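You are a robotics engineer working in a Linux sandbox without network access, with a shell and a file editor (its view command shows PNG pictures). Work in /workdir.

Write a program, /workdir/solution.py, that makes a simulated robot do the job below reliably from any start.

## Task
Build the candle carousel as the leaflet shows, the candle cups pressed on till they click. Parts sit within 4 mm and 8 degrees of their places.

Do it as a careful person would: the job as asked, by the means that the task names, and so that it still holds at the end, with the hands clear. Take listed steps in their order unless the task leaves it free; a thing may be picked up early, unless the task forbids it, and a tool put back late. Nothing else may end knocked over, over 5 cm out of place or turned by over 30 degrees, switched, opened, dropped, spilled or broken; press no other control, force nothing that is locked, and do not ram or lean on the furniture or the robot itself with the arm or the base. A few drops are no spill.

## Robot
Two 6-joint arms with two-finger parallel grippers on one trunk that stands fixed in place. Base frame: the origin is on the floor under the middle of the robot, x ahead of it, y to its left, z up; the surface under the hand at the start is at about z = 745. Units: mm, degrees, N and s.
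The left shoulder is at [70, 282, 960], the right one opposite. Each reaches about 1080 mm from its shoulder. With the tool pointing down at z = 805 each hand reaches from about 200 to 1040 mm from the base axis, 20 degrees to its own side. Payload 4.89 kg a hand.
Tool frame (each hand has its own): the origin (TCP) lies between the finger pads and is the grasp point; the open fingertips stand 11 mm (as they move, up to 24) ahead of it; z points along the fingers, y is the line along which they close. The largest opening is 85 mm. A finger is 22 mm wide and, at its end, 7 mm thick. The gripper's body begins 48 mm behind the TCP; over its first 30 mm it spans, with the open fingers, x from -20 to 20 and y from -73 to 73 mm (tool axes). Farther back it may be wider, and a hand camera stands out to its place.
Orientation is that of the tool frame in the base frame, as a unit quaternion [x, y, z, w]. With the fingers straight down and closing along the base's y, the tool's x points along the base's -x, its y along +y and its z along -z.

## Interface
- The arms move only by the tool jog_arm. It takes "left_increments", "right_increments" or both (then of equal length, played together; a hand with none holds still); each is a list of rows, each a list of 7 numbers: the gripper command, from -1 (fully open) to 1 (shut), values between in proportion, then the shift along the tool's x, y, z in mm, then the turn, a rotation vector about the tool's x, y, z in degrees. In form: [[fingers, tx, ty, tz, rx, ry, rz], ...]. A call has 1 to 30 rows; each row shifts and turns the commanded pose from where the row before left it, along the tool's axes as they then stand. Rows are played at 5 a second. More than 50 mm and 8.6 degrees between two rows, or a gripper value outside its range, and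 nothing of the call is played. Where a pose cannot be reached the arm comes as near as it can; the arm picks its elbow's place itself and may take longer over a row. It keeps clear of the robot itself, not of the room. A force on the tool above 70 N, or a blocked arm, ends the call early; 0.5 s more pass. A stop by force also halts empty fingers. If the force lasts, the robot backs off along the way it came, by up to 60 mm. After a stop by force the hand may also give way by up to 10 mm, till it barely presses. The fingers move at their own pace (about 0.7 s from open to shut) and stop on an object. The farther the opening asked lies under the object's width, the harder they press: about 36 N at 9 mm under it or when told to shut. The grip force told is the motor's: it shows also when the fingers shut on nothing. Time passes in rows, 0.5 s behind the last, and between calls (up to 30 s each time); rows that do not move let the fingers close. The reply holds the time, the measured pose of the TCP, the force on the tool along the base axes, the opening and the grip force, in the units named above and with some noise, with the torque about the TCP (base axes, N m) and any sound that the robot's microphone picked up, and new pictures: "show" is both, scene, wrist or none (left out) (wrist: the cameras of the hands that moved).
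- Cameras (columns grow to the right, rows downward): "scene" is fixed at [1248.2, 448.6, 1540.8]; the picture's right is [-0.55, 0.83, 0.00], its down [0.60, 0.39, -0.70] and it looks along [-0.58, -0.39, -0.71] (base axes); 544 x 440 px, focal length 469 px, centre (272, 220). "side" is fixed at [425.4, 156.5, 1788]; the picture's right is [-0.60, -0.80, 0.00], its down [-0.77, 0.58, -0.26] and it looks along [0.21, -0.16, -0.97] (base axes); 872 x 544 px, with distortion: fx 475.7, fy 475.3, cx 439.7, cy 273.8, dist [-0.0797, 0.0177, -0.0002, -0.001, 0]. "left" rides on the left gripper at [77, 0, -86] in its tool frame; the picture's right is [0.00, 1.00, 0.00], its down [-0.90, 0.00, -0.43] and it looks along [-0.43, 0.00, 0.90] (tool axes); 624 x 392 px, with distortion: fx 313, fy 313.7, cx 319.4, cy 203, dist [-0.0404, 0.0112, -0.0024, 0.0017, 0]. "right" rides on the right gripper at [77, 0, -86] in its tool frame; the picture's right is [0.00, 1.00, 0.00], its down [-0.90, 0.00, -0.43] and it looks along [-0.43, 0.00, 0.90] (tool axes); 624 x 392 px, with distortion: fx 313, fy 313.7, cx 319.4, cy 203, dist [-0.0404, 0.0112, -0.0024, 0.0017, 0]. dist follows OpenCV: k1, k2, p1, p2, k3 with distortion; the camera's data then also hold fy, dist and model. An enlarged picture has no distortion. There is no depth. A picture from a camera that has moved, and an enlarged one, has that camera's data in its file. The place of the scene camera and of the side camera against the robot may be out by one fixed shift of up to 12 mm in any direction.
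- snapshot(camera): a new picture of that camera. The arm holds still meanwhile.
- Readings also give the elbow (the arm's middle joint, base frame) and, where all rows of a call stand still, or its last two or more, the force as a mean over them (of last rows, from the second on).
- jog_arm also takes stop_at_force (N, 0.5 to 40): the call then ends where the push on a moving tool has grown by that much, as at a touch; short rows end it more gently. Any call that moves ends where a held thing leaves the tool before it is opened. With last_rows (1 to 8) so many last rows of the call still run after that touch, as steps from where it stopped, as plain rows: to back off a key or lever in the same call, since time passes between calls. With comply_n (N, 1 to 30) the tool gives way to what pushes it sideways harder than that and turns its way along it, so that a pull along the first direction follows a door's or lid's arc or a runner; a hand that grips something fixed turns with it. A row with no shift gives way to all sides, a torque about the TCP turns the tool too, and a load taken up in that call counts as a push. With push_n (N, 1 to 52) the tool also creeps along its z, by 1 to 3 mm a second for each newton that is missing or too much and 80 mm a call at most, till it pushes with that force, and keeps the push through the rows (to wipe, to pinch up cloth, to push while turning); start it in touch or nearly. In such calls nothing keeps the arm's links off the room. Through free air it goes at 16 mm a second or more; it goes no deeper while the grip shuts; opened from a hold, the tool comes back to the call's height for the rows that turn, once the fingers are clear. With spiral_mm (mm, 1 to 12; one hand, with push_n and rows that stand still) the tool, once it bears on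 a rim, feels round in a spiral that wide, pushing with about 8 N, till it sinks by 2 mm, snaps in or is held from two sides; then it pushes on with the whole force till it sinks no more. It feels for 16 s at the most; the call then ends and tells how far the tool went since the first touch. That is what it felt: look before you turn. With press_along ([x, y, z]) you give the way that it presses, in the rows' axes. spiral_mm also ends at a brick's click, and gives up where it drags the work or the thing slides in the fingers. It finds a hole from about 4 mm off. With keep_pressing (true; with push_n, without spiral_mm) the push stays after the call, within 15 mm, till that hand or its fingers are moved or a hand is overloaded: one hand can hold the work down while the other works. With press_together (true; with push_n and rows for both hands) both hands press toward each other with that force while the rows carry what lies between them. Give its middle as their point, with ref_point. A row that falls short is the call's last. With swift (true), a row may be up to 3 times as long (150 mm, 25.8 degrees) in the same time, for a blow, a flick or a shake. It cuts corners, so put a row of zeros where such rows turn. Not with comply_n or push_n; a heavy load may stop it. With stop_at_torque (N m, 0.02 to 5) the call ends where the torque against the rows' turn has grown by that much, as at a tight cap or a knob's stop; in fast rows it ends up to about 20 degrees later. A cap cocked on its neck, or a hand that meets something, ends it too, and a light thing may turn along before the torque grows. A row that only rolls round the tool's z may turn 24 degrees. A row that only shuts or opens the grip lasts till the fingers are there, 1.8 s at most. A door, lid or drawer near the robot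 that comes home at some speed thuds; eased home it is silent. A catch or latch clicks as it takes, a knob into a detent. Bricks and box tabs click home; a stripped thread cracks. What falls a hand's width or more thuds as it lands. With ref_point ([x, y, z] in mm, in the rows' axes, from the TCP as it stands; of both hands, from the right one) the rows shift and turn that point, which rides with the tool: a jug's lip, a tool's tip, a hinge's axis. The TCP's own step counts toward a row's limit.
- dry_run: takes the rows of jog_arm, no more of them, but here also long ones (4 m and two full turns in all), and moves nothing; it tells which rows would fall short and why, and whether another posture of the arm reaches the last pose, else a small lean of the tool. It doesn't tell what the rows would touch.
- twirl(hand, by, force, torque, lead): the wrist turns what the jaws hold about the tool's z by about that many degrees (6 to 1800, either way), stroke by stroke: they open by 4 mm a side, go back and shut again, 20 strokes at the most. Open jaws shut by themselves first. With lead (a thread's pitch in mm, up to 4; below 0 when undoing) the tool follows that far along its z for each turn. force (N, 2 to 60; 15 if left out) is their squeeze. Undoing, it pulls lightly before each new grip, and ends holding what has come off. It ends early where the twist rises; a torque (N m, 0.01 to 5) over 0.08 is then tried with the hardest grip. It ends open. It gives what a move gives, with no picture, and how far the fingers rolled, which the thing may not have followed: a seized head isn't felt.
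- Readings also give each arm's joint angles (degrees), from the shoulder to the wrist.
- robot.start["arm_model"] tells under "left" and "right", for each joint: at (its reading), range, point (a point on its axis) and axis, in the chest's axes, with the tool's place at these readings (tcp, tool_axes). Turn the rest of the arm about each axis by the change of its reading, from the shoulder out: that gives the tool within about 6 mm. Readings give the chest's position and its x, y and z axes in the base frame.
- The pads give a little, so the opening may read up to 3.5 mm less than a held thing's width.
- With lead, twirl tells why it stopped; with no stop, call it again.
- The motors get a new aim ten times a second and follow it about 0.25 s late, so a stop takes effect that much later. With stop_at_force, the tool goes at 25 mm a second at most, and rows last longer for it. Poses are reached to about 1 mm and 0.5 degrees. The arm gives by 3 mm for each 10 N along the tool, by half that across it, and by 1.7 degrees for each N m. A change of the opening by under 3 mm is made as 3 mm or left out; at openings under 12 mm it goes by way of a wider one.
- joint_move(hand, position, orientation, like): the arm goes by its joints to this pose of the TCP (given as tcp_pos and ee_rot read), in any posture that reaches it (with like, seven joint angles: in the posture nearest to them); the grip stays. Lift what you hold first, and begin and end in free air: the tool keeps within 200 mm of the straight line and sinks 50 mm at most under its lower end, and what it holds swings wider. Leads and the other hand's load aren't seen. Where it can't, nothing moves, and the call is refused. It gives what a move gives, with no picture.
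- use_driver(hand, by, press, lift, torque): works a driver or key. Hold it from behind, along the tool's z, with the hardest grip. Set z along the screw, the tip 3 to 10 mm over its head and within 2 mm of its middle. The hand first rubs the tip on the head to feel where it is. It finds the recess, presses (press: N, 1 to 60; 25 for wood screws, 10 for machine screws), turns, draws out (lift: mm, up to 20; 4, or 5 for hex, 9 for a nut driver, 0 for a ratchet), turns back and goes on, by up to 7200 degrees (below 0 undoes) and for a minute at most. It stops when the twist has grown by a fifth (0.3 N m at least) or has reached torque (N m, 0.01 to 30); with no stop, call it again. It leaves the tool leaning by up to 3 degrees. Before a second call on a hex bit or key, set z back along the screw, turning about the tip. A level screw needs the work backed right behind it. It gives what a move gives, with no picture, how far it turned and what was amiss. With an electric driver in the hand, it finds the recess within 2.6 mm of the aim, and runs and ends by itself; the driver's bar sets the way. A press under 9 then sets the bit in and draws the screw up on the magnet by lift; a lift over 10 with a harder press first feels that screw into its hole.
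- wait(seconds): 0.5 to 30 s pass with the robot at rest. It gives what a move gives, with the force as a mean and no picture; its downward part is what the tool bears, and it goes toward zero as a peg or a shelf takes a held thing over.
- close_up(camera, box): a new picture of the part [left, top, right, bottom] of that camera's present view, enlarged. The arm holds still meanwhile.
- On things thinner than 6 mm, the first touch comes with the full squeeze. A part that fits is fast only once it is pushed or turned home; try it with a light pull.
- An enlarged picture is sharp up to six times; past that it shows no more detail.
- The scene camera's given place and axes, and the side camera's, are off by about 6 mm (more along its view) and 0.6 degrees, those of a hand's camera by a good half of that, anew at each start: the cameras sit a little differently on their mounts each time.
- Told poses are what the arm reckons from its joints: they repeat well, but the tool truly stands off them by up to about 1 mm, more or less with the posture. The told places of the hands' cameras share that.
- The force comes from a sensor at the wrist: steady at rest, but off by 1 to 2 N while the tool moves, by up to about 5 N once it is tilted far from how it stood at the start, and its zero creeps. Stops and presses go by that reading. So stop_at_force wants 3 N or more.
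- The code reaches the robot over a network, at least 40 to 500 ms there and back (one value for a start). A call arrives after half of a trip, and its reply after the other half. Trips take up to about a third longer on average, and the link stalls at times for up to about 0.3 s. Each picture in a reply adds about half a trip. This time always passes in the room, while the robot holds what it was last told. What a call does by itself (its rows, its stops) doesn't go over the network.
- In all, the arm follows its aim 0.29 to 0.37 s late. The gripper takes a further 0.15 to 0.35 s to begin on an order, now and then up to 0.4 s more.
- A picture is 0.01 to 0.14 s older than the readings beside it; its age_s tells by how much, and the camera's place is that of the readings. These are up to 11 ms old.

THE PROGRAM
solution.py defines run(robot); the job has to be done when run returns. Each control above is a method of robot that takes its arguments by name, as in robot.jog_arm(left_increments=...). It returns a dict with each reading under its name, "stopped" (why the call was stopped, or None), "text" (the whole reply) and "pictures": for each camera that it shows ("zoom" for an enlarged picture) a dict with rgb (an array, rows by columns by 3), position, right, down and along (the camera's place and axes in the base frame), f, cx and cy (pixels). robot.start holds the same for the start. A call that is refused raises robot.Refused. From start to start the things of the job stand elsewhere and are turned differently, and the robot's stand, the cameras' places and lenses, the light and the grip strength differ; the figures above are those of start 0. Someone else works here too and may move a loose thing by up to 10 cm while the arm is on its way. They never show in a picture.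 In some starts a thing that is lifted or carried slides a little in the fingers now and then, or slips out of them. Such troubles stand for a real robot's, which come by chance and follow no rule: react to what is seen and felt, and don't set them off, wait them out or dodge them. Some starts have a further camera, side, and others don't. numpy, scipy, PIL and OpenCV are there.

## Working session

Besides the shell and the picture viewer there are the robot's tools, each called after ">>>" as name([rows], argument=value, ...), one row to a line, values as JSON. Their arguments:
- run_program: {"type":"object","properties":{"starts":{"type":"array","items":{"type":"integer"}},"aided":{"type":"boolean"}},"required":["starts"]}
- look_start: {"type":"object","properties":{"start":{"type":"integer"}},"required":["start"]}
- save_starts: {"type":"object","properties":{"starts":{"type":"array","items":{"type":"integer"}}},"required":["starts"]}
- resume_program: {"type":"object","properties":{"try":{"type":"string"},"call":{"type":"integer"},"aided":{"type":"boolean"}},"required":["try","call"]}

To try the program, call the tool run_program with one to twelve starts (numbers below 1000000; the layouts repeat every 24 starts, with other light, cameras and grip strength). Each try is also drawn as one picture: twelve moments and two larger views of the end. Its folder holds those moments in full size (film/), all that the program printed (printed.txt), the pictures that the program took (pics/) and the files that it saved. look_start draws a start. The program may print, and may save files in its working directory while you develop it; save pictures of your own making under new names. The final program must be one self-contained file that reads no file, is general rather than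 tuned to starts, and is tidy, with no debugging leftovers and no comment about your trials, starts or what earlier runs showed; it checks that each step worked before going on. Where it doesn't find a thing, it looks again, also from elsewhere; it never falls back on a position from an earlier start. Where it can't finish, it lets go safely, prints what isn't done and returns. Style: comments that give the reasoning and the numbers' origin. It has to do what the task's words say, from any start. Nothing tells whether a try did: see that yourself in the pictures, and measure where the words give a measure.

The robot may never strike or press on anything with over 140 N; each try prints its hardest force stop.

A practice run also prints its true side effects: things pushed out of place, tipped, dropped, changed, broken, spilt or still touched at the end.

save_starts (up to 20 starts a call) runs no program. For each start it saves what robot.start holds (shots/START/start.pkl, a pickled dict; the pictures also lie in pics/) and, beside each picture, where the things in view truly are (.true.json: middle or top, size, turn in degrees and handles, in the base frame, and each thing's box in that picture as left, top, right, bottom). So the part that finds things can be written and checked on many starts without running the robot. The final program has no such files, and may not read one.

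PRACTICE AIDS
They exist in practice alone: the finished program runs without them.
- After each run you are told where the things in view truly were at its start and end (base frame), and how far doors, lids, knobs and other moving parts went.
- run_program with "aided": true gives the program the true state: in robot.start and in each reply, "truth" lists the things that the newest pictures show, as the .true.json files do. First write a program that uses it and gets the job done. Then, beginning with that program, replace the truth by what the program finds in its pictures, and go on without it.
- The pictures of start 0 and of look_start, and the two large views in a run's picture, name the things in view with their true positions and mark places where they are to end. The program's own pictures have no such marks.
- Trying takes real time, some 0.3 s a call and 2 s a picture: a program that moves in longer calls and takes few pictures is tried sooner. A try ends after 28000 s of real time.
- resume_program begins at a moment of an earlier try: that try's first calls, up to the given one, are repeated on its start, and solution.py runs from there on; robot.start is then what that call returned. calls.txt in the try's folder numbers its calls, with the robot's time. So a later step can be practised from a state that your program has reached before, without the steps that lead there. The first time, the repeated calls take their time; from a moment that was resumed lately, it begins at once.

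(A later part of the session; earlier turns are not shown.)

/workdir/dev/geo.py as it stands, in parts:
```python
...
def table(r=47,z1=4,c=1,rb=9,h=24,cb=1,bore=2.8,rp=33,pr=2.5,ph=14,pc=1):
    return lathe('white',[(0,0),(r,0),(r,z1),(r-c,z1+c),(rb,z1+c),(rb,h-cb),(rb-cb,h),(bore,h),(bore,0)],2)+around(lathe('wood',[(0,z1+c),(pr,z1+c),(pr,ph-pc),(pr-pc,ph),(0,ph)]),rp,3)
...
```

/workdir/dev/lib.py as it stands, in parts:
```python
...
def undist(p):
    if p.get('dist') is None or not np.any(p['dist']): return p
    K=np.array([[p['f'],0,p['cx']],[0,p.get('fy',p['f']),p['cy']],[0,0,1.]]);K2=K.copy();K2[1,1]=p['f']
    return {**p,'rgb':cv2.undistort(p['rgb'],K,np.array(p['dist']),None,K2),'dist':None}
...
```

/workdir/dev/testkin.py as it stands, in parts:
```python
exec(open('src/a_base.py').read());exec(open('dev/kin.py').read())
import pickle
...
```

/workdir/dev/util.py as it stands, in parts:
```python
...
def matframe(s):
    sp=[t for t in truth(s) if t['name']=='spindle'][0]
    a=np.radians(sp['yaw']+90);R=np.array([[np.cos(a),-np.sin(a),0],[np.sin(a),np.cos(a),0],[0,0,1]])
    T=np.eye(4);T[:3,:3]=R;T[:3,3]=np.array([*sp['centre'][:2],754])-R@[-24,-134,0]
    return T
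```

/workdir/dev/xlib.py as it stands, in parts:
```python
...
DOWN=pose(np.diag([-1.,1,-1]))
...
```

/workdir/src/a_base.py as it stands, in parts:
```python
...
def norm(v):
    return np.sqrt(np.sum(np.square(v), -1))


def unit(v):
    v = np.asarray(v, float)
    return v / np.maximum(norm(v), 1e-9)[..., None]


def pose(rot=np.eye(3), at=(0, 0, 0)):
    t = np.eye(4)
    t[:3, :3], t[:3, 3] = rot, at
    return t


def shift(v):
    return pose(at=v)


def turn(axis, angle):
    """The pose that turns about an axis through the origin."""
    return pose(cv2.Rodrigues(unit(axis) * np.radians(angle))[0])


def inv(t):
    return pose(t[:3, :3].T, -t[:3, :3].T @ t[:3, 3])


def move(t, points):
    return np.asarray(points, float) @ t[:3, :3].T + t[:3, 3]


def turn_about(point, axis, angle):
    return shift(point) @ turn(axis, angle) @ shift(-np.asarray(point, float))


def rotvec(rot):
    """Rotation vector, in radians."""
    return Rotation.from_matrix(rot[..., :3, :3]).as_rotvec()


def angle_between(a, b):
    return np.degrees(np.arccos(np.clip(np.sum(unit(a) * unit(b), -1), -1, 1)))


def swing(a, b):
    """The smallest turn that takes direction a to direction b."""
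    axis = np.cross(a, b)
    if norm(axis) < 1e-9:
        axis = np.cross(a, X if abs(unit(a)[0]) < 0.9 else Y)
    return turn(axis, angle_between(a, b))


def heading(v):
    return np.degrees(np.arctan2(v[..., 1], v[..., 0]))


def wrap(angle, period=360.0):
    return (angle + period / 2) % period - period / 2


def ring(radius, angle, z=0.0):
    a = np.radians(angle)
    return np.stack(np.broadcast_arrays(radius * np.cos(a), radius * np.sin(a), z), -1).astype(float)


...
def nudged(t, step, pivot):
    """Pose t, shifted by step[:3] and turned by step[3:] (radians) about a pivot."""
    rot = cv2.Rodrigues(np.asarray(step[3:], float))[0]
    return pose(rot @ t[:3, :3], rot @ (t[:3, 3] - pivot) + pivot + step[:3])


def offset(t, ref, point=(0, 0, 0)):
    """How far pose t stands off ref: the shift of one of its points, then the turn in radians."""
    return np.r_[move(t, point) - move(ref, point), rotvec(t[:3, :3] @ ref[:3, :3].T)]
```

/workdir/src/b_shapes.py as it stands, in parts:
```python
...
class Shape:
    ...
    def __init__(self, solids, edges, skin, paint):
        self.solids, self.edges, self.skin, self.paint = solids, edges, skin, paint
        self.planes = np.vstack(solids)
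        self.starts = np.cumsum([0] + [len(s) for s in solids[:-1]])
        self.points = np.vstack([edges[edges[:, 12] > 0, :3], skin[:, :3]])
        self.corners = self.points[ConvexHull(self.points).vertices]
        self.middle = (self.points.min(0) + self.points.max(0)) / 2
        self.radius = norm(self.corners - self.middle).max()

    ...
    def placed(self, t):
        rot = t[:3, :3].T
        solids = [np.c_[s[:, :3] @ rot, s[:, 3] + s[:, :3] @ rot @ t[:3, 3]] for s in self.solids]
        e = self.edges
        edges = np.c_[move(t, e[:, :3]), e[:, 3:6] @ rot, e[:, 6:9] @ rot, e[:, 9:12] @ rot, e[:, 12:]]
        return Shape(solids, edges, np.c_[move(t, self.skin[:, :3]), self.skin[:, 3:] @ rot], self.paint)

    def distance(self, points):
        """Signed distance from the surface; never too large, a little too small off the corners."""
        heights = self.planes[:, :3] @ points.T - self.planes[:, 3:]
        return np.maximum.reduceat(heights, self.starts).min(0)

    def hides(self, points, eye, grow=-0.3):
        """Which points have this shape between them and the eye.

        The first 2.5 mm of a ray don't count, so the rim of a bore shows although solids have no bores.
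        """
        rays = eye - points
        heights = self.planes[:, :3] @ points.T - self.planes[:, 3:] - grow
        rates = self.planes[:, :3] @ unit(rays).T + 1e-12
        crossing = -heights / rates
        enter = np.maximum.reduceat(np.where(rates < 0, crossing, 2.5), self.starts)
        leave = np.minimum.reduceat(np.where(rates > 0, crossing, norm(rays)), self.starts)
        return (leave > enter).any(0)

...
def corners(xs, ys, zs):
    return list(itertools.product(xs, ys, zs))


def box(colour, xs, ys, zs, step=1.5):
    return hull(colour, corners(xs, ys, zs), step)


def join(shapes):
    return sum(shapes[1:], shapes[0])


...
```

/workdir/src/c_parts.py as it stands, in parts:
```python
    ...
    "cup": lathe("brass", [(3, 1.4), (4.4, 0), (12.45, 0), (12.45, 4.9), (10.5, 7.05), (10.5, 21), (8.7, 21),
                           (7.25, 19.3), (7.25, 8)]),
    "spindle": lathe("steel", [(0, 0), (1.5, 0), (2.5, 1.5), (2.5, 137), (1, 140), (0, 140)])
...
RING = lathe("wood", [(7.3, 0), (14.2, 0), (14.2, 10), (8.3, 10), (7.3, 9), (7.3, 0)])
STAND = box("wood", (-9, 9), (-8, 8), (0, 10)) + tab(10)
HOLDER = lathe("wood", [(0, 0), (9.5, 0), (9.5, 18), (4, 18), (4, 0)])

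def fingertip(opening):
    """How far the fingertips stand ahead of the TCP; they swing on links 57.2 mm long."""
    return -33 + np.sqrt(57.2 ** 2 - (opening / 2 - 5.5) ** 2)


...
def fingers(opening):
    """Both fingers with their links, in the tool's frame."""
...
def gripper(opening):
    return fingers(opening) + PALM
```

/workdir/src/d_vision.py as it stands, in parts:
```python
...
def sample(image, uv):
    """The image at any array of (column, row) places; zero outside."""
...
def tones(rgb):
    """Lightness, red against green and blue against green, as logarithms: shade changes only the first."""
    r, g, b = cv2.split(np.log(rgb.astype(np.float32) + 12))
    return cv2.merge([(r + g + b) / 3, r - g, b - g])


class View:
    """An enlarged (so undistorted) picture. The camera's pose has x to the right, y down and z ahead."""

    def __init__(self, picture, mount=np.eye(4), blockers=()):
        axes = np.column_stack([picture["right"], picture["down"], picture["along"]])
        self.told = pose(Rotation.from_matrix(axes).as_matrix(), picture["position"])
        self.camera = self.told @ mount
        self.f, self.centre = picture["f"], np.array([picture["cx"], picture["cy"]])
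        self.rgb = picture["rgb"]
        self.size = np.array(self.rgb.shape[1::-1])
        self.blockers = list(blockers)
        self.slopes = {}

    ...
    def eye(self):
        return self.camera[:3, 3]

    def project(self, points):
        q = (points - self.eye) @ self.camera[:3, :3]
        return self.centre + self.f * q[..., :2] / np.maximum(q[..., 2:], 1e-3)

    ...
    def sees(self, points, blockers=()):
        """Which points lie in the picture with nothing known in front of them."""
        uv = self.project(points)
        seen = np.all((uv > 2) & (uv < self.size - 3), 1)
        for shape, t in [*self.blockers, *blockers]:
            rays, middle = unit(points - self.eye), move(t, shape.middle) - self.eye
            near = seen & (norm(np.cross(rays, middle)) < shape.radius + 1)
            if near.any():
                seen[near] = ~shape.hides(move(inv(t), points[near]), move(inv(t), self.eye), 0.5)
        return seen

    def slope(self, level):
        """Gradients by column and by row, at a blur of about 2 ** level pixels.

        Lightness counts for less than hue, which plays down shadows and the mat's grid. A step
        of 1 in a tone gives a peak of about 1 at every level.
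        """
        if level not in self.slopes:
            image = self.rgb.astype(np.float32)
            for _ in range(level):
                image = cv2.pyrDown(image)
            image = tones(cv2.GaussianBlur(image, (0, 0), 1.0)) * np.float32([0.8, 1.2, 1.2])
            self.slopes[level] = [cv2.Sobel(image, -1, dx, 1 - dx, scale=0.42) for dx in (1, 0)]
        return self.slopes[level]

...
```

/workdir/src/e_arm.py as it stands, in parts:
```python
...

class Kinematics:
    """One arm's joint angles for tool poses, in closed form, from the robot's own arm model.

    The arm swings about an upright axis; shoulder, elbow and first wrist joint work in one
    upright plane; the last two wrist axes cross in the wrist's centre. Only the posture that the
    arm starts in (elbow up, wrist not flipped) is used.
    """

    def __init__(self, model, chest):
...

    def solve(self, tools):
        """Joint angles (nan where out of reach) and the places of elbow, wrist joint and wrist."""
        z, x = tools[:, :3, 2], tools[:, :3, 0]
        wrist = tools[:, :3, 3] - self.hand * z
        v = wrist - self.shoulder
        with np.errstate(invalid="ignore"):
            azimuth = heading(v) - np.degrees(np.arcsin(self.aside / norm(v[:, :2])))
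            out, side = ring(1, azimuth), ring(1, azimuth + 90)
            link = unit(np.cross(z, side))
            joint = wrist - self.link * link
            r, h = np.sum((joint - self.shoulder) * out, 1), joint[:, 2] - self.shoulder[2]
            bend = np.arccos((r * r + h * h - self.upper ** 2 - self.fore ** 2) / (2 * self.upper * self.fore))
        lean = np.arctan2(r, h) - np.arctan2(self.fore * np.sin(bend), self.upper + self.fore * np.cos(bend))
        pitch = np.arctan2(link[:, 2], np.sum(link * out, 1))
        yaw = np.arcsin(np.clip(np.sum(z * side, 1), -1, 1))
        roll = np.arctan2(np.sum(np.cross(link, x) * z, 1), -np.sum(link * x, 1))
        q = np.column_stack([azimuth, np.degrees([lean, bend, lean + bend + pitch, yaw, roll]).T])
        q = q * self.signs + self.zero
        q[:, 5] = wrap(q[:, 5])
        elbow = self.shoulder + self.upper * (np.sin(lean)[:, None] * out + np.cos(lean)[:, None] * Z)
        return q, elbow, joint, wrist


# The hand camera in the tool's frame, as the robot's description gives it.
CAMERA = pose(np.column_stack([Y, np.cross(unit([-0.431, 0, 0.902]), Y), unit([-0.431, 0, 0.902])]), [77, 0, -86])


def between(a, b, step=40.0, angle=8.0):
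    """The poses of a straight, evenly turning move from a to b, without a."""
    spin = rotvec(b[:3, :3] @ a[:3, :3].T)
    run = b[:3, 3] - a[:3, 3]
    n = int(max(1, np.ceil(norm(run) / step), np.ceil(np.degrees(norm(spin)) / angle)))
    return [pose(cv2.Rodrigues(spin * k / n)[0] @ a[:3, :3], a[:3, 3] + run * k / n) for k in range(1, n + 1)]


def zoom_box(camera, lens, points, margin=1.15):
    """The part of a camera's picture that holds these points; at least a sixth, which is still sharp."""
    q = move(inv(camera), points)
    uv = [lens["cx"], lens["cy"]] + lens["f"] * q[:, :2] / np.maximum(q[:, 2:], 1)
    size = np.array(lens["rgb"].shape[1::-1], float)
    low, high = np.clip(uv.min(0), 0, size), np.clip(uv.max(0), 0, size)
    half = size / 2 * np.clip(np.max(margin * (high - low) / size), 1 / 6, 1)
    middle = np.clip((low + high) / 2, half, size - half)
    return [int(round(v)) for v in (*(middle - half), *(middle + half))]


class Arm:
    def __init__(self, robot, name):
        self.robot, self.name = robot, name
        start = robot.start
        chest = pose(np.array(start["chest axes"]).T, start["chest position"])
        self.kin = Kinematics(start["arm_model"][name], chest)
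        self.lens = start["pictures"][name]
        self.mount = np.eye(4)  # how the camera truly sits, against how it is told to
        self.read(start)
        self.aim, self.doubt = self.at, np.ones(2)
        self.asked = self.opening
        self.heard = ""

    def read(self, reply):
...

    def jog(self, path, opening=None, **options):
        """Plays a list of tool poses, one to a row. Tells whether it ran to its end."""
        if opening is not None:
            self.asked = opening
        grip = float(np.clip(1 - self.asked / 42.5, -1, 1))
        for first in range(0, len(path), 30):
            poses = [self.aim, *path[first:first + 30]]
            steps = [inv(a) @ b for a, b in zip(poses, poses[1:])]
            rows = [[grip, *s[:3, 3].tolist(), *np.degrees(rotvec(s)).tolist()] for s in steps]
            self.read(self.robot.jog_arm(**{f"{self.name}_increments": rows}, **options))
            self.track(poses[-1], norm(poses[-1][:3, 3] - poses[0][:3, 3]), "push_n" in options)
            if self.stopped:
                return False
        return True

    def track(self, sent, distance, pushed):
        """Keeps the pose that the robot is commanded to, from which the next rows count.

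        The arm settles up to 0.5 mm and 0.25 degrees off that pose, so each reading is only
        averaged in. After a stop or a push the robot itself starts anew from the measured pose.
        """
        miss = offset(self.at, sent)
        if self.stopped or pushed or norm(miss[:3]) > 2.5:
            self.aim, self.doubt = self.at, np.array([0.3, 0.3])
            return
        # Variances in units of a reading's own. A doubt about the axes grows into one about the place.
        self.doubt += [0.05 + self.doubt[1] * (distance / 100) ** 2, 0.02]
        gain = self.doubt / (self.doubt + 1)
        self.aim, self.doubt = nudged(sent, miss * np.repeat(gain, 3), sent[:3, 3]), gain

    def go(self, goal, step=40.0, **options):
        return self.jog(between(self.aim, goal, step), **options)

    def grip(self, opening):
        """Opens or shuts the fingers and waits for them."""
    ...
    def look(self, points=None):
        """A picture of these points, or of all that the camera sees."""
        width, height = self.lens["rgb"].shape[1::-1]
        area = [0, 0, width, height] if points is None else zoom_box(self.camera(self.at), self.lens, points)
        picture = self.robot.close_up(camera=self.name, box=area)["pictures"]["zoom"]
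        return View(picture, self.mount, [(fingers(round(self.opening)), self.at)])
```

View /workdir/tmp/a.png

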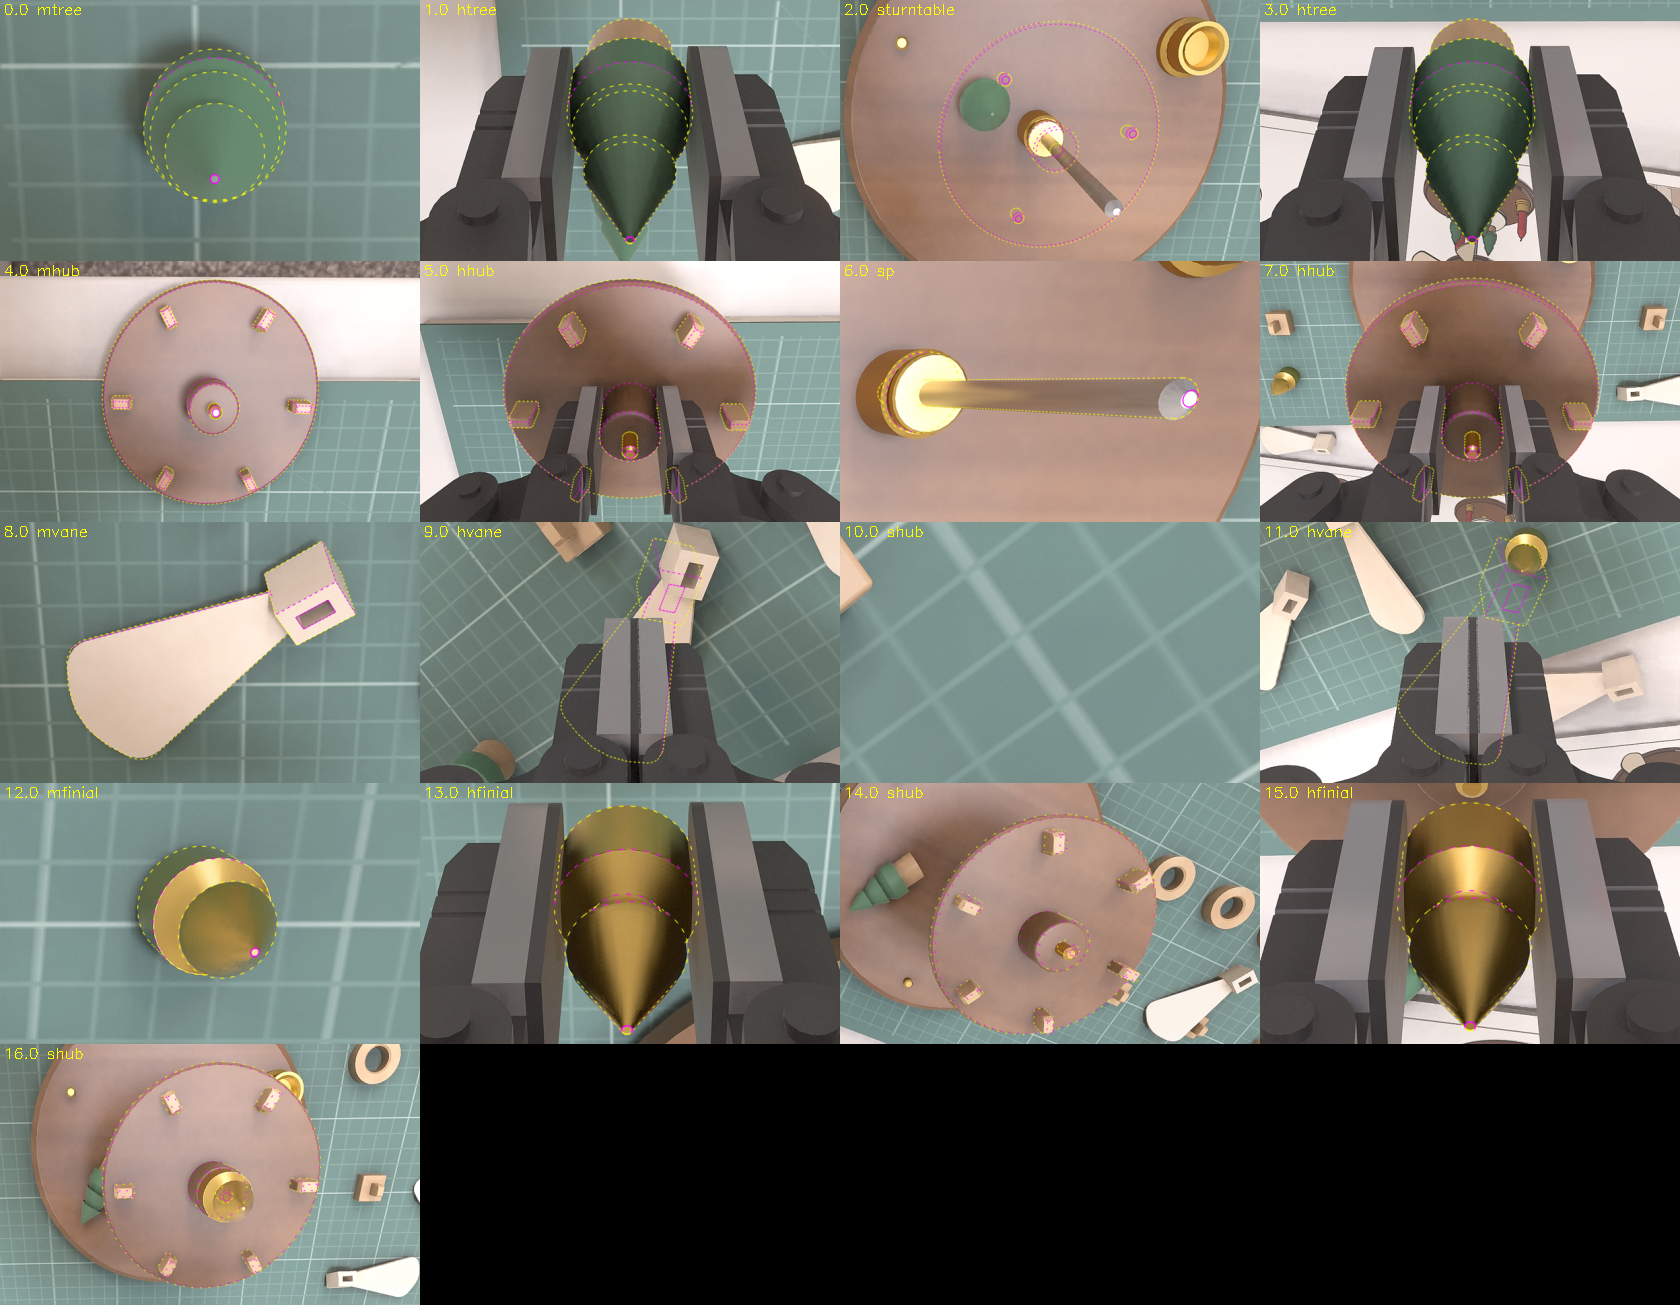

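```bash
cd /workdir && python3 - <<'E'
s=open('src/b_shapes.py').read()
s=s.replace('''        self.middle = (self.points.min(0) + self.points.max(0)) / 2
''','''        self.low, self.high = self.points.min(0), self.points.max(0)
        self.middle = (self.low + self.high) / 2
''')
s=s.replace('''    def hides(self''','''    def nearest(self, groups, cap):
        """For each group of points, the distance of the nearest one, or cap if that is less."""
        group, index = np.nonzero(np.all((groups > self.low - cap) & (groups < self.high + cap), -1))
        least = np.full(len(groups), float(cap))
        if len(group):
            np.minimum.at(least, group, self.distance(groups[group, index]))
        return least

    def hides(self''')
open('src/b_shapes.py','w').write(s)

s=open('src/a_base.py').read()
s=s.replace('''def turn_about(''','''def move_each(poses, points):
    """The points as each of a stack of poses moves them."""
    return points @ poses[:, :3, :3].transpose(0, 2, 1) + poses[:, None, :3, 3]


def turn_about(''')
open('src/a_base.py','w').write(s)

s=open('src/c_parts.py').read()
s=s.replace("(7.25, 19.3), (7.25, 8)])","(7.25, 19.3), (7.25, 9)])")
s=s.replace('''

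def fingertip(''','''
# The workplace, in the frame of the cutting mat: the origin is the middle of its top, x points away
# from the robot. The empty stands and rings are fixed to the mat; the table stands between two walls.
MAT_THICKNESS = 9.0
TABLE_HEIGHT = 745.0
BASE_ON_MAT = shift([20, 0, 0])
MAT = box("teal", (-150, 150), (-420, 420), (-MAT_THICKNESS, 0), 6)
FIXTURES = ([(RING, shift([-34, y, 0])) for y in (144, 194, 244)]
            + [(STAND, shift([44, side * y, 0])) for side in (-1, 1) for y in (150, 220, 290)]
            + [(HOLDER, shift([-24, -136, 0]))])
TABLE = box("white", (-195, 700), (-590, 570), (-50, -MAT_THICKNESS), 100)
WALLS = join([box("white", (-1500, 900), (-900, -590), (-800, 1200), 200),
              box("white", (-420, 900), (570, 900), (-800, 1200), 200),
              box("white", (-1500, -420), (660, 900), (-800, 1200), 200)])


def fingertip(''')
open('src/c_parts.py','w').write(s)

s=open('src/e_arm.py').read()
a=s.index("    def solve(self, tools):");b=s.index("# The hand camera in the tool's frame")
s=s[:a]+'''    def solve(self, tools):
        """Joint angles (nan where out of reach) and the centres of balls that cover forearm and wrist."""
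        z, x = tools[:, :3, 2], tools[:, :3, 0]
        wrist = tools[:, :3, 3] - self.hand * z
        v = wrist - self.shoulder
        with np.errstate(invalid="ignore"):
            azimuth = heading(v) - np.degrees(np.arcsin(self.aside / norm(v[:, :2])))
            out, side = ring(1, azimuth), ring(1, azimuth + 90)
            link = unit(np.cross(z, side))
            joint = wrist - self.link * link
            r, h = np.sum((joint - self.shoulder) * out, 1), joint[:, 2] - self.shoulder[2]
            bend = np.arccos((r * r + h * h - self.upper ** 2 - self.fore ** 2) / (2 * self.upper * self.fore))
        lean = np.arctan2(r, h) - np.arctan2(self.fore * np.sin(bend), self.upper + self.fore * np.cos(bend))
        pitch = np.arctan2(link[:, 2], np.sum(link * out, 1))
        yaw = np.arcsin(np.clip(np.sum(z * side, 1), -1, 1))
        roll = np.arctan2(np.sum(np.cross(link, x) * z, 1), -np.sum(link * x, 1))
        q = np.column_stack([azimuth, np.degrees([lean, bend, lean + bend + pitch, yaw, roll]).T])
        q = q * self.signs + self.zero
        q[:, 5] = wrap(q[:, 5])
        # The forearm runs beside the wrist; the wrist's motor housing stands out to 187 mm on that side.
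        outer = -np.sign(self.aside) * side
        elbow = self.shoulder + self.upper * (np.sin(lean)[:, None] * out + np.cos(lean)[:, None] * Z) + 8 * outer
        housing = joint + (187 - BALL) * outer
        balls = [elbow + k * (housing - elbow) for k in np.linspace(0, 1, 7)]
        balls += [joint + 70 * outer, joint - 15 * link, wrist - 50 * link, wrist - 15 * z, wrist + 40 * z]
        return q, np.stack(balls, 1)

    def usable(self, q):
        """Inside the joints' ranges, with the elbow not quite stretched and the wrist not folded."""
        with np.errstate(invalid="ignore"):
            return (np.all((q > self.limits[:, 0] + 3) & (q < self.limits[:, 1] - 3), 1) & (q[:, 2] > 12)
                    & (q[:, 3] > 5) & (np.abs(q[:, 4] - 90) < 72))

    def glide(self, a, b):
        """A straight move in small steps, without a. The last joint turns evenly, so it stays in its range."""
        first, last = self.solve(np.array([a, b]))[0][:, 5]
        turning = abs(last - first) + angle_between(a[:3, 2], b[:3, 2])
        run = b[:3, 3] - a[:3, 3]
        count = int(np.ceil(max(norm(run) / 13, np.nan_to_num(turning) / 3.5, 1)))
        parts = np.arange(1, count + 1) / count
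        path = np.array([pose((swing(a[:3, 2], a[:3, 2] + k * (b[:3, 2] - a[:3, 2])) @ a)[:3, :3], a[:3, 3] + k * run)
                         for k in parts])
        rolls = self.signs[5] * (self.solve(path)[0][:, 5] - first - parts * (last - first))
        return [t @ turn(Z, roll) for t, roll in zip(path, np.nan_to_num(rolls))]


'''+s[b:]
s=s.replace('''class Kinematics:''','''BALL = 45.0  # the radius of the balls that stand for the arm's links


class Kinematics:''')
s=s.replace('''# The hand camera in the tool's frame''','''DOWN = pose(np.diag([-1.0, 1.0, -1.0]))  # fingers down, the camera on the robot's side
# The hand camera in the tool's frame''')
s=s.replace('''def zoom_box(''','''def thinned(start, path):
    """As few of a path's poses as keep each row within 45 mm and 8.3 degrees (the robot allows 50 and 8.6)."""
    rows = [start]
    for here, ahead in zip(path, path[1:]):
        step = offset(ahead, rows[-1])
        if norm(step[:3]) > 45 or np.degrees(norm(step[3:])) > 8.3:
            rows += between(rows[-1], here, 45, 8.3)
    return rows[1:] + between(rows[-1], path[-1], 45, 8.3)


def leaning(azimuth, tilt, roll=0.0):
    """The tool pointing down, tipped by `tilt` toward a compass direction and rolled about its own axis."""
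    return turn(Z, azimuth) @ turn(Y, -tilt) @ DOWN @ turn(Z, roll)


def zoom_box(''')
a=s.index("    def jog(self");b=s.index("    def go(self")
s=s[:a]+'''    def jog(self, path, opening=None, **options):
        """Plays a list of tool poses, one to a row. Tells whether the tool got to the end."""
        if opening is not None:
            self.asked = opening
        grip = float(np.clip(1 - self.asked / 42.5, -1, 1))
        for first in range(0, len(path), 30):
            poses = [self.aim, *path[first:first + 30]]
            steps = [inv(a) @ b for a, b in zip(poses, poses[1:])]
            rows = [[grip, *s[:3, 3].tolist(), *np.degrees(rotvec(s)).tolist()] for s in steps]
            self.read(self.robot.jog_arm(**{f"{self.name}_increments": rows}, **options))
            self.track(poses[0], poses[-1])
            if self.stopped or norm(offset(self.at, poses[-1])[:3]) > 8:
                return False
        return True

    def track(self, begun, sent):
        """Keeps the pose that the robot is commanded to, from which the next rows count.

        The arm settles up to 0.5 mm and 0.25 degrees off that pose, so each reading is only
        averaged in. After a touch the robot keeps to the rows' line; after any other stop it starts
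        anew from the measured pose.
        """
        run = sent[:3, 3] - begun[:3, 3]
        if self.stopped and "row's line" in self.text:
            sent = shift(np.dot(self.at[:3, 3] - sent[:3, 3], unit(run)) * unit(run)) @ sent
        elif self.stopped or "out of reach" in self.text:
            self.aim, self.doubt = self.at, np.array([0.3, 0.3])
            return
        # Variances in units of a reading's own. A doubt about the axes grows into one about the place.
        self.doubt += [0.05 + self.doubt[1] * (norm(run) / 100) ** 2, 0.02]
        gain = self.doubt / (self.doubt + 1)
        self.aim, self.doubt = nudged(sent, offset(self.at, sent) * np.repeat(gain, 3), sent[:3, 3]), gain

'''+s[b:]
s=s.replace('''        self.heard = ""
''','''        self.held = None  # the thing in the fingers, and its pose in the tool's frame
''')
s=s.replace('''        return View(picture, self.mount, [(fingers(round(self.opening)), self.at)])
''','''        view = View(picture, self.mount)
        view.tool = view.told @ inv(CAMERA)  # told with more digits than the tool's own reading
        view.blockers = [(fingers(round(self.opening)), view.tool)]
        return view
''')
open('src/e_arm.py','w').write(s)
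E
cat > src/f_room.py <<'E'


# ---------------------------------------------------------------------------------------------
# What is where, and how an arm gets about between it.
# ---------------------------------------------------------------------------------------------

MARGIN = 10.0  # free space round the hand on its travels; it cuts corners a little


class Thing:
    """A part or a fixture. A part in the carousel has a parent, and rides with it."""

    def __init__(self, kind, shape, t, parent=None):
        self.kind, self.shape, self.pose, self.parent = kind, shape, t, parent

    @property
    def centre(self):
        return move(self.pose, self.shape.middle)

    def rides_on(self, other):
        return self.parent is not None and (self.parent is other or self.parent.rides_on(other))


class Room:
    def __init__(self, arms, mat):
        self.arms = arms
        self.parts = []
        # Until they have been looked at, the leaflet may be anywhere behind the mat, and the 140 mm spindle anywhere.
        self.leaflet = box("white", (160, 600), (-500, 500), (-10, 330), 100).placed(mat)
        self.clutter = 160.0
        self.lay_out(mat)

    def lay_out(self, mat):
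        self.mat = mat
        self.fixtures = [Thing("fixture", shape, mat @ t) for shape, t in FIXTURES]
        self.ground = (MAT + TABLE).placed(mat)
        self.walls = WALLS.placed(mat)

    def things(self, *but):
        return [thing for thing in self.fixtures + self.parts if thing not in but]

    def blockers(self, *but):
        return [(thing.shape, thing.pose) for thing in self.things(*but)]

    def set_pose(self, thing, t):
        change = t @ inv(thing.pose)
        for other in self.parts:
            if other is thing or other.rides_on(thing):
                other.pose = change @ other.pose

    def floor(self, points):
        """The height of the mat or the table under each point."""
        local = move(inv(self.mat), points)
        on_mat = np.all(np.abs(local[..., :2]) <= MAT.high[:2], -1)
        return self.mat[2, 3] - MAT_THICKNESS * ~on_mat

    def within_reach(self, arm, tools):
        """Quick test of many tool poses: the arm gets there without its links touching walls or table."""
        q, balls = arm.kin.solve(tools)
        good = arm.kin.usable(q)
        for shape in (self.walls, self.ground, self.leaflet):
            good[good] = shape.nearest(balls[good], 2 * BALL) > BALL + MARGIN
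        return good

    def above_clutter(self, tools, opening, held=None):
        """Whether hand and load pass over any loose part, even one that has been moved since it was seen."""
        points = gripper(round(opening)).corners
        if held:
            points = np.vstack([points, move(held[1], held[0].shape.corners)])
        return (points @ tools[:, 2, :3].T + tools[:, 2, 3]).min(0) >= self.mat[2, 3] + self.clutter

    def gaps(self, arm, tools, opening, held=None, skip=(), touching=()):
        """The free space round arm, hand and load at each tool pose, up to 15 mm; -99 if out of reach.

        Things in `skip` don't count at all; the load may touch those in `touching`, and the ground.
        """
        cap = 15.0
        gaps = np.full(len(tools), -99.0)
        good = self.within_reach(arm, tools)
        if not good.any():
            return gaps
        tools = tools[good]
        hand = gripper(round(opening))
        outline = move_each(tools, hand.points[::3])
        balls = arm.kin.solve(tools)[1]
        found = [shape.nearest(np.concatenate([outline, move_each(tools, hand.corners)], 1), cap)
                 for shape in (self.ground, self.walls, self.leaflet)]
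        if held:
            found.append(self.leaflet.nearest(move_each(tools @ held[1], held[0].shape.corners), cap))
        for other in self.arms:
            if other is not arm:
                theirs = np.vstack([other.kin.solve(other.at[None])[1][0], move(other.at, hand.corners)])
                mine = np.concatenate([balls, move_each(tools, hand.corners)], 1)
                found.append(norm(mine[:, :, None] - theirs).min((1, 2)) - 2 * BALL - MARGIN)
        back = np.linalg.inv(tools)
        for thing in self.things(*skip):
            if held and thing is held[0]:
                continue
            size, centre = thing.shape.radius + cap, thing.centre
            if norm(balls - centre).min() < size + BALL:
                found.append(thing.shape.nearest(move(inv(thing.pose), balls), cap + BALL) - BALL)
            bodies = [(hand, back)]
            if held and thing not in touching:
                bodies.append((held[0].shape, inv(held[1]) @ back))
            for body, frames in bodies:
                near = body.nearest(move_each(frames, centre[None]), size) < size
                if near.any():
                    found.append(np.full(len(tools), cap))
                    found[-1][near] = body.nearest(move_each(frames[near] @ thing.pose, thing.shape.points), cap)
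        gaps[good] = np.min(found, 0)
        return gaps

    def shaft(self, arm, tool, opening, held=None, touching=(), least=0.0):
        """The way straight up from a tool pose into free air, at least `least` mm long.

        Gives its length and the tightest gap in it; where there is no way, the gap is below zero.
        """
        heights = np.r_[0, 4, np.arange(10, 200, 12)]
        tools = np.array([shift(h * Z) @ tool for h in heights])
        high = self.above_clutter(tools, opening, held) & (heights >= least)
        tightest = np.inf
        for first, last in ((0, 1), (1, 8), (8, 12), (12, len(heights))):
            gaps = self.gaps(arm, tools[first:last], opening, held, touching=touching)
            for k, gap in enumerate(gaps, first):
                tightest = min(tightest, gap)
                if tightest < 0:
                    return heights[k], tightest
                if high[k] and gap >= MARGIN and (not touching or self.gaps(arm, tools[k:k + 1], opening, held) >= MARGIN):
                    return heights[k], tightest
        return heights[-1], -1.0

    def route(self, arm, goal, opening):
        """Rows that take the tool through free air to the goal, as low as may be; None if there is no way."""
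        def via(t, height, pull):
            inward = unit((arm.kin.shoulder - t[:3, 3]) * [1, 1, 0])
            return shift((height - t[2, 3]) * Z + pull * inward) @ t

        start = arm.aim
        ends = self.gaps(arm, np.array([start, goal]), opening, arm.held)
        if ends[1] < 0:
            return None
        top = max(start[2, 3], goal[2, 3])
        ways = [[]] + [[via(start, top + lift, pull), via(goal, top + lift, pull)]
                       for lift, pull in ((0, 0), (30, 0), (70, 0), (30, 60), (120, 0), (70, 60), (120, 70),
                                          (180, 60), (70, 200), (180, 200), (260, 200))]
        for way in ways:
            stops = [start, *way, goal]
            legs = [(a, arm.kin.glide(a, b)) for a, b in zip(stops, stops[1:]) if norm(offset(a, b)) > 1e-3]
            if not legs:
                return [goal]
            path = np.array([t for _, leg in legs for t in leg])
            free = self.within_reach(arm, path) & self.above_clutter(path, opening, arm.held)
            gaps = self.gaps(arm, path, opening, arm.held) if free[len(path) // 2:-1].all() else np.full(len(path), -99.0)
            # From a tight start the first leg need only get no tighter.
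            easing = np.cumprod(gaps < MARGIN - 1).astype(bool) & (gaps >= ends[0] - 1)
            rising = np.cumprod(~free).astype(bool) & (norm(path[:, :2, 3] - start[:2, 3]) < 30)
            if np.all((free | rising | ~free[-1]) & ((gaps >= min(MARGIN - 1, ends[1] - 1)) | easing)) and gaps[-1] >= 0:
                return [t for a, leg in legs for t in thinned(a, leg)]
        return None

    def outlooks(self, arm, points, turns, count, opening, but=(), distances=(150, 190, 240, 300, 380)):
        """Up to `count` tool poses from which the hand camera sees these points well, from different sides.

        turns: the tool's orientations to choose from, the favourite first.
        but: the things that the points belong to.
        """
        centre = (points.min(0) + points.max(0)) / 2
        lens, camera = arm.lens, CAMERA @ arm.mount
        rays = unit(corners(np.linspace(-0.6, 0.6, 5), np.linspace(-0.45, 0.45, 5), [1]))
        spots = move(camera, np.concatenate([d * rays for d in distances]))
        tools = np.array([pose(r[:3, :3], centre - r[:3, :3] @ spot) for r in turns for spot in spots])
        merit = -np.repeat(np.minimum(np.arange(len(turns)), 1) * 0.5, len(spots))
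        good = self.above_clutter(tools, opening, arm.held) & self.within_reach(arm, tools)
        tools, merit = tools[good], merit[good]
        if not len(tools):
            return []
        local = move_each(np.linalg.inv(tools), points).reshape(-1, 3)
        q = move(inv(camera), local)
        seen = np.all(np.abs(q[:, :2]) < q[:, 2:] * np.array(lens["rgb"].shape[1::-1]) * 0.46 / lens["f"], 1)
        for shape, t in [(fingers(round(opening)), np.eye(4))] + ([(arm.held[0].shape, arm.held[1])] if arm.held else []):
            seen[seen] = ~shape.hides(move(inv(t), local[seen]), move(inv(t), camera[:3, 3]), 2)
        eyes = (tools @ camera)[:, :3, 3]
        seen = seen.reshape(len(tools), -1)
        merit += 2 * seen.mean(1) - norm(eyes - centre) / 400
        merit[seen.mean(1) < 0.4] = -np.inf
        chosen, checked = [], set()
        for _ in range(60):
            apart = np.min([np.full(len(eyes), 35.0)] + [angle_between(eyes - centre, eyes[k] - centre) for k in chosen], 0)
            total = np.where(apart > 10, merit + apart / 35, -np.inf)
            k = int(total.argmax())
            if len(chosen) == count or total[k] == -np.inf:
                break
            if k in checked:
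                chosen.append(k)
                continue
            checked.add(k)
            if self.gaps(arm, tools[k:k + 1], opening, arm.held)[0] < MARGIN:
                merit[k] = -np.inf
            else:
                others = self.blockers(*but, *(arm.held[:1] if arm.held else ()))
                merit[k] -= 2 * np.mean(seen[k] & hidden(points, eyes[k], others))
        return [tools[k] for k in chosen]
E
python3 - <<'E'
s=open('/workdir/src/d_vision.py').read()
a=s.index("        for shape, t in [*self.blockers, *blockers]:");b=s.index("    def slope(self")
s=s[:a]+'''        seen[seen] = ~hidden(points[seen], self.eye, [*self.blockers, *blockers])
        return seen

'''+s[b:]
s=s.replace('''class View:''','''def hidden(points, eye, blockers):
    """Which points have one of these shapes, each at its pose, between them and the eye."""
    rays = unit(points - eye)
    covered = np.zeros(len(points), bool)
    for shape, t in blockers:
        middle = move(t, shape.middle) - eye
        near = ~covered & (middle @ middle - (rays @ middle) ** 2 < (shape.radius + 1) ** 2)
        if near.any():
            back = inv(t)
            covered[near] = shape.hides(move(back, points[near]), move(back, eye), 0.5)
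    return covered


class View:''')
s=s.replace("def __init__(self, picture, mount=np.eye(4), blockers=()):","def __init__(self, picture, mount=np.eye(4)):").replace("        self.blockers = list(blockers)\n","        self.tool, self.blockers = None, []  # for a hand camera: the tool's pose, and the fingers with their load\n")
open('/workdir/src/d_vision.py','w').write(s)
E
cd dev && python3 - <<'E'
from lib import *
# colours of the mat in all start pictures, and the wall contacts of run 010
rows=[]
for s in list(range(32))+[48,49,50,51]:
    st=pickle.load(open(f'/workdir/shots/{s}/start.pkl','rb'));M=matframe(s)
    for k,p in st['pictures'].items():
        v=View(undist(p));g=move(M,corners(np.linspace(-130,130,14),np.linspace(-400,400,40),[0]));ok=v.sees(g)
        if ok.sum()<50: continue
        tn=tones(v.rgb);c=sample(tn,v.project(g[ok]));c=c[c[:,1]<np.percentile(c[:,1],60)];b=sample(tn,v.project(move(M,ring(50,np.arange(0,360,10),18)+[20,0,0])))
        rows.append((k,*np.median(c,0),*np.median(b,0),*np.median(tn.reshape(-1,3),0)))
for k in('scene','side','left','right'):
    a=np.array([r[1:] for r in rows if r[0]==k]);print(k,len(a),'\n min',a.min(0),'\n med',np.median(a,0),'\n max',a.max(0))
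st=pickle.load(open('/workdir/shots/48/start.pkl','rb'));chest=pose(np.array(st['chest axes']).T,st['chest position']);k=Kinematics(st['arm_model']['left'],chest)
W=WALLS.placed(shift([790,-10,754]))
for t in(shift([703.1,373.9,885.1])@leaning(-10,15),shift([704.5,368.7,787.5])@leaning(-10,35),shift([704.6,368.8,817.9])@leaning(-10,35)):
    q,b=k.solve(t[None]);print(q[0],(W.distance(b[0])-BALL)[:8])
E
```

```text
scene 36 
 min [ 4.39 -0.33 -0.07  4.53  0.16 -0.25  4.52 -0.03 -0.06] 
 med [ 4.54 -0.25 -0.01  4.66  0.23 -0.1   4.69  0.04  0.  ] 
 max [ 4.62 -0.18  0.03  4.82  0.38 -0.03  5.01  0.13  0.05]
side 33 
 min [ 4.38 -0.32 -0.05  4.57  0.15 -0.19  4.64 -0.02 -0.03] 
 med [ 4.56 -0.27 -0.01  4.73  0.19 -0.05  4.89  0.03  0.  ] 
 max [ 4.69 -0.21  0.02  5.02  0.3  -0.01  5.18  0.08  0.04]
left 36 
 min [ 4.33 -0.31 -0.08  0.    0.   -0.22  4.26 -0.01 -0.06] 
 med [ 4.62 -0.26 -0.02  4.52  0.26 -0.16  4.57  0.04 -0.01] 
 max [ 4.84 -0.19  0.03  4.66  0.34  0.05  4.77  0.1   0.04]
right 36 
 min [ 4.41 -0.36 -0.07  3.93  0.04 -0.24  4.42 -0.05 -0.07] 
 med [ 4.56 -0.26 -0.02  4.5   0.27 -0.17  4.59  0.05 -0.02] 
 max [ 4.79 -0.21  0.05  4.68  0.33  0.03  4.8   0.08  0.05]
[ -9.82  23.79 106.62 144.58  84.96 -19.2 ] [97.37 49.25 40.77 32.29 23.81 15.33  6.85 77.79]
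[-12.2   37.86 120.31 191.13  77.48 -18.49] [31.91 26.78 21.65 16.52 11.39  6.26  1.13 71.51]
[-12.21  33.52 120.45 186.94  77.47 -18.5 ] [37.4  31.34 25.28 19.22 13.17  7.11  1.05 71.42]
```

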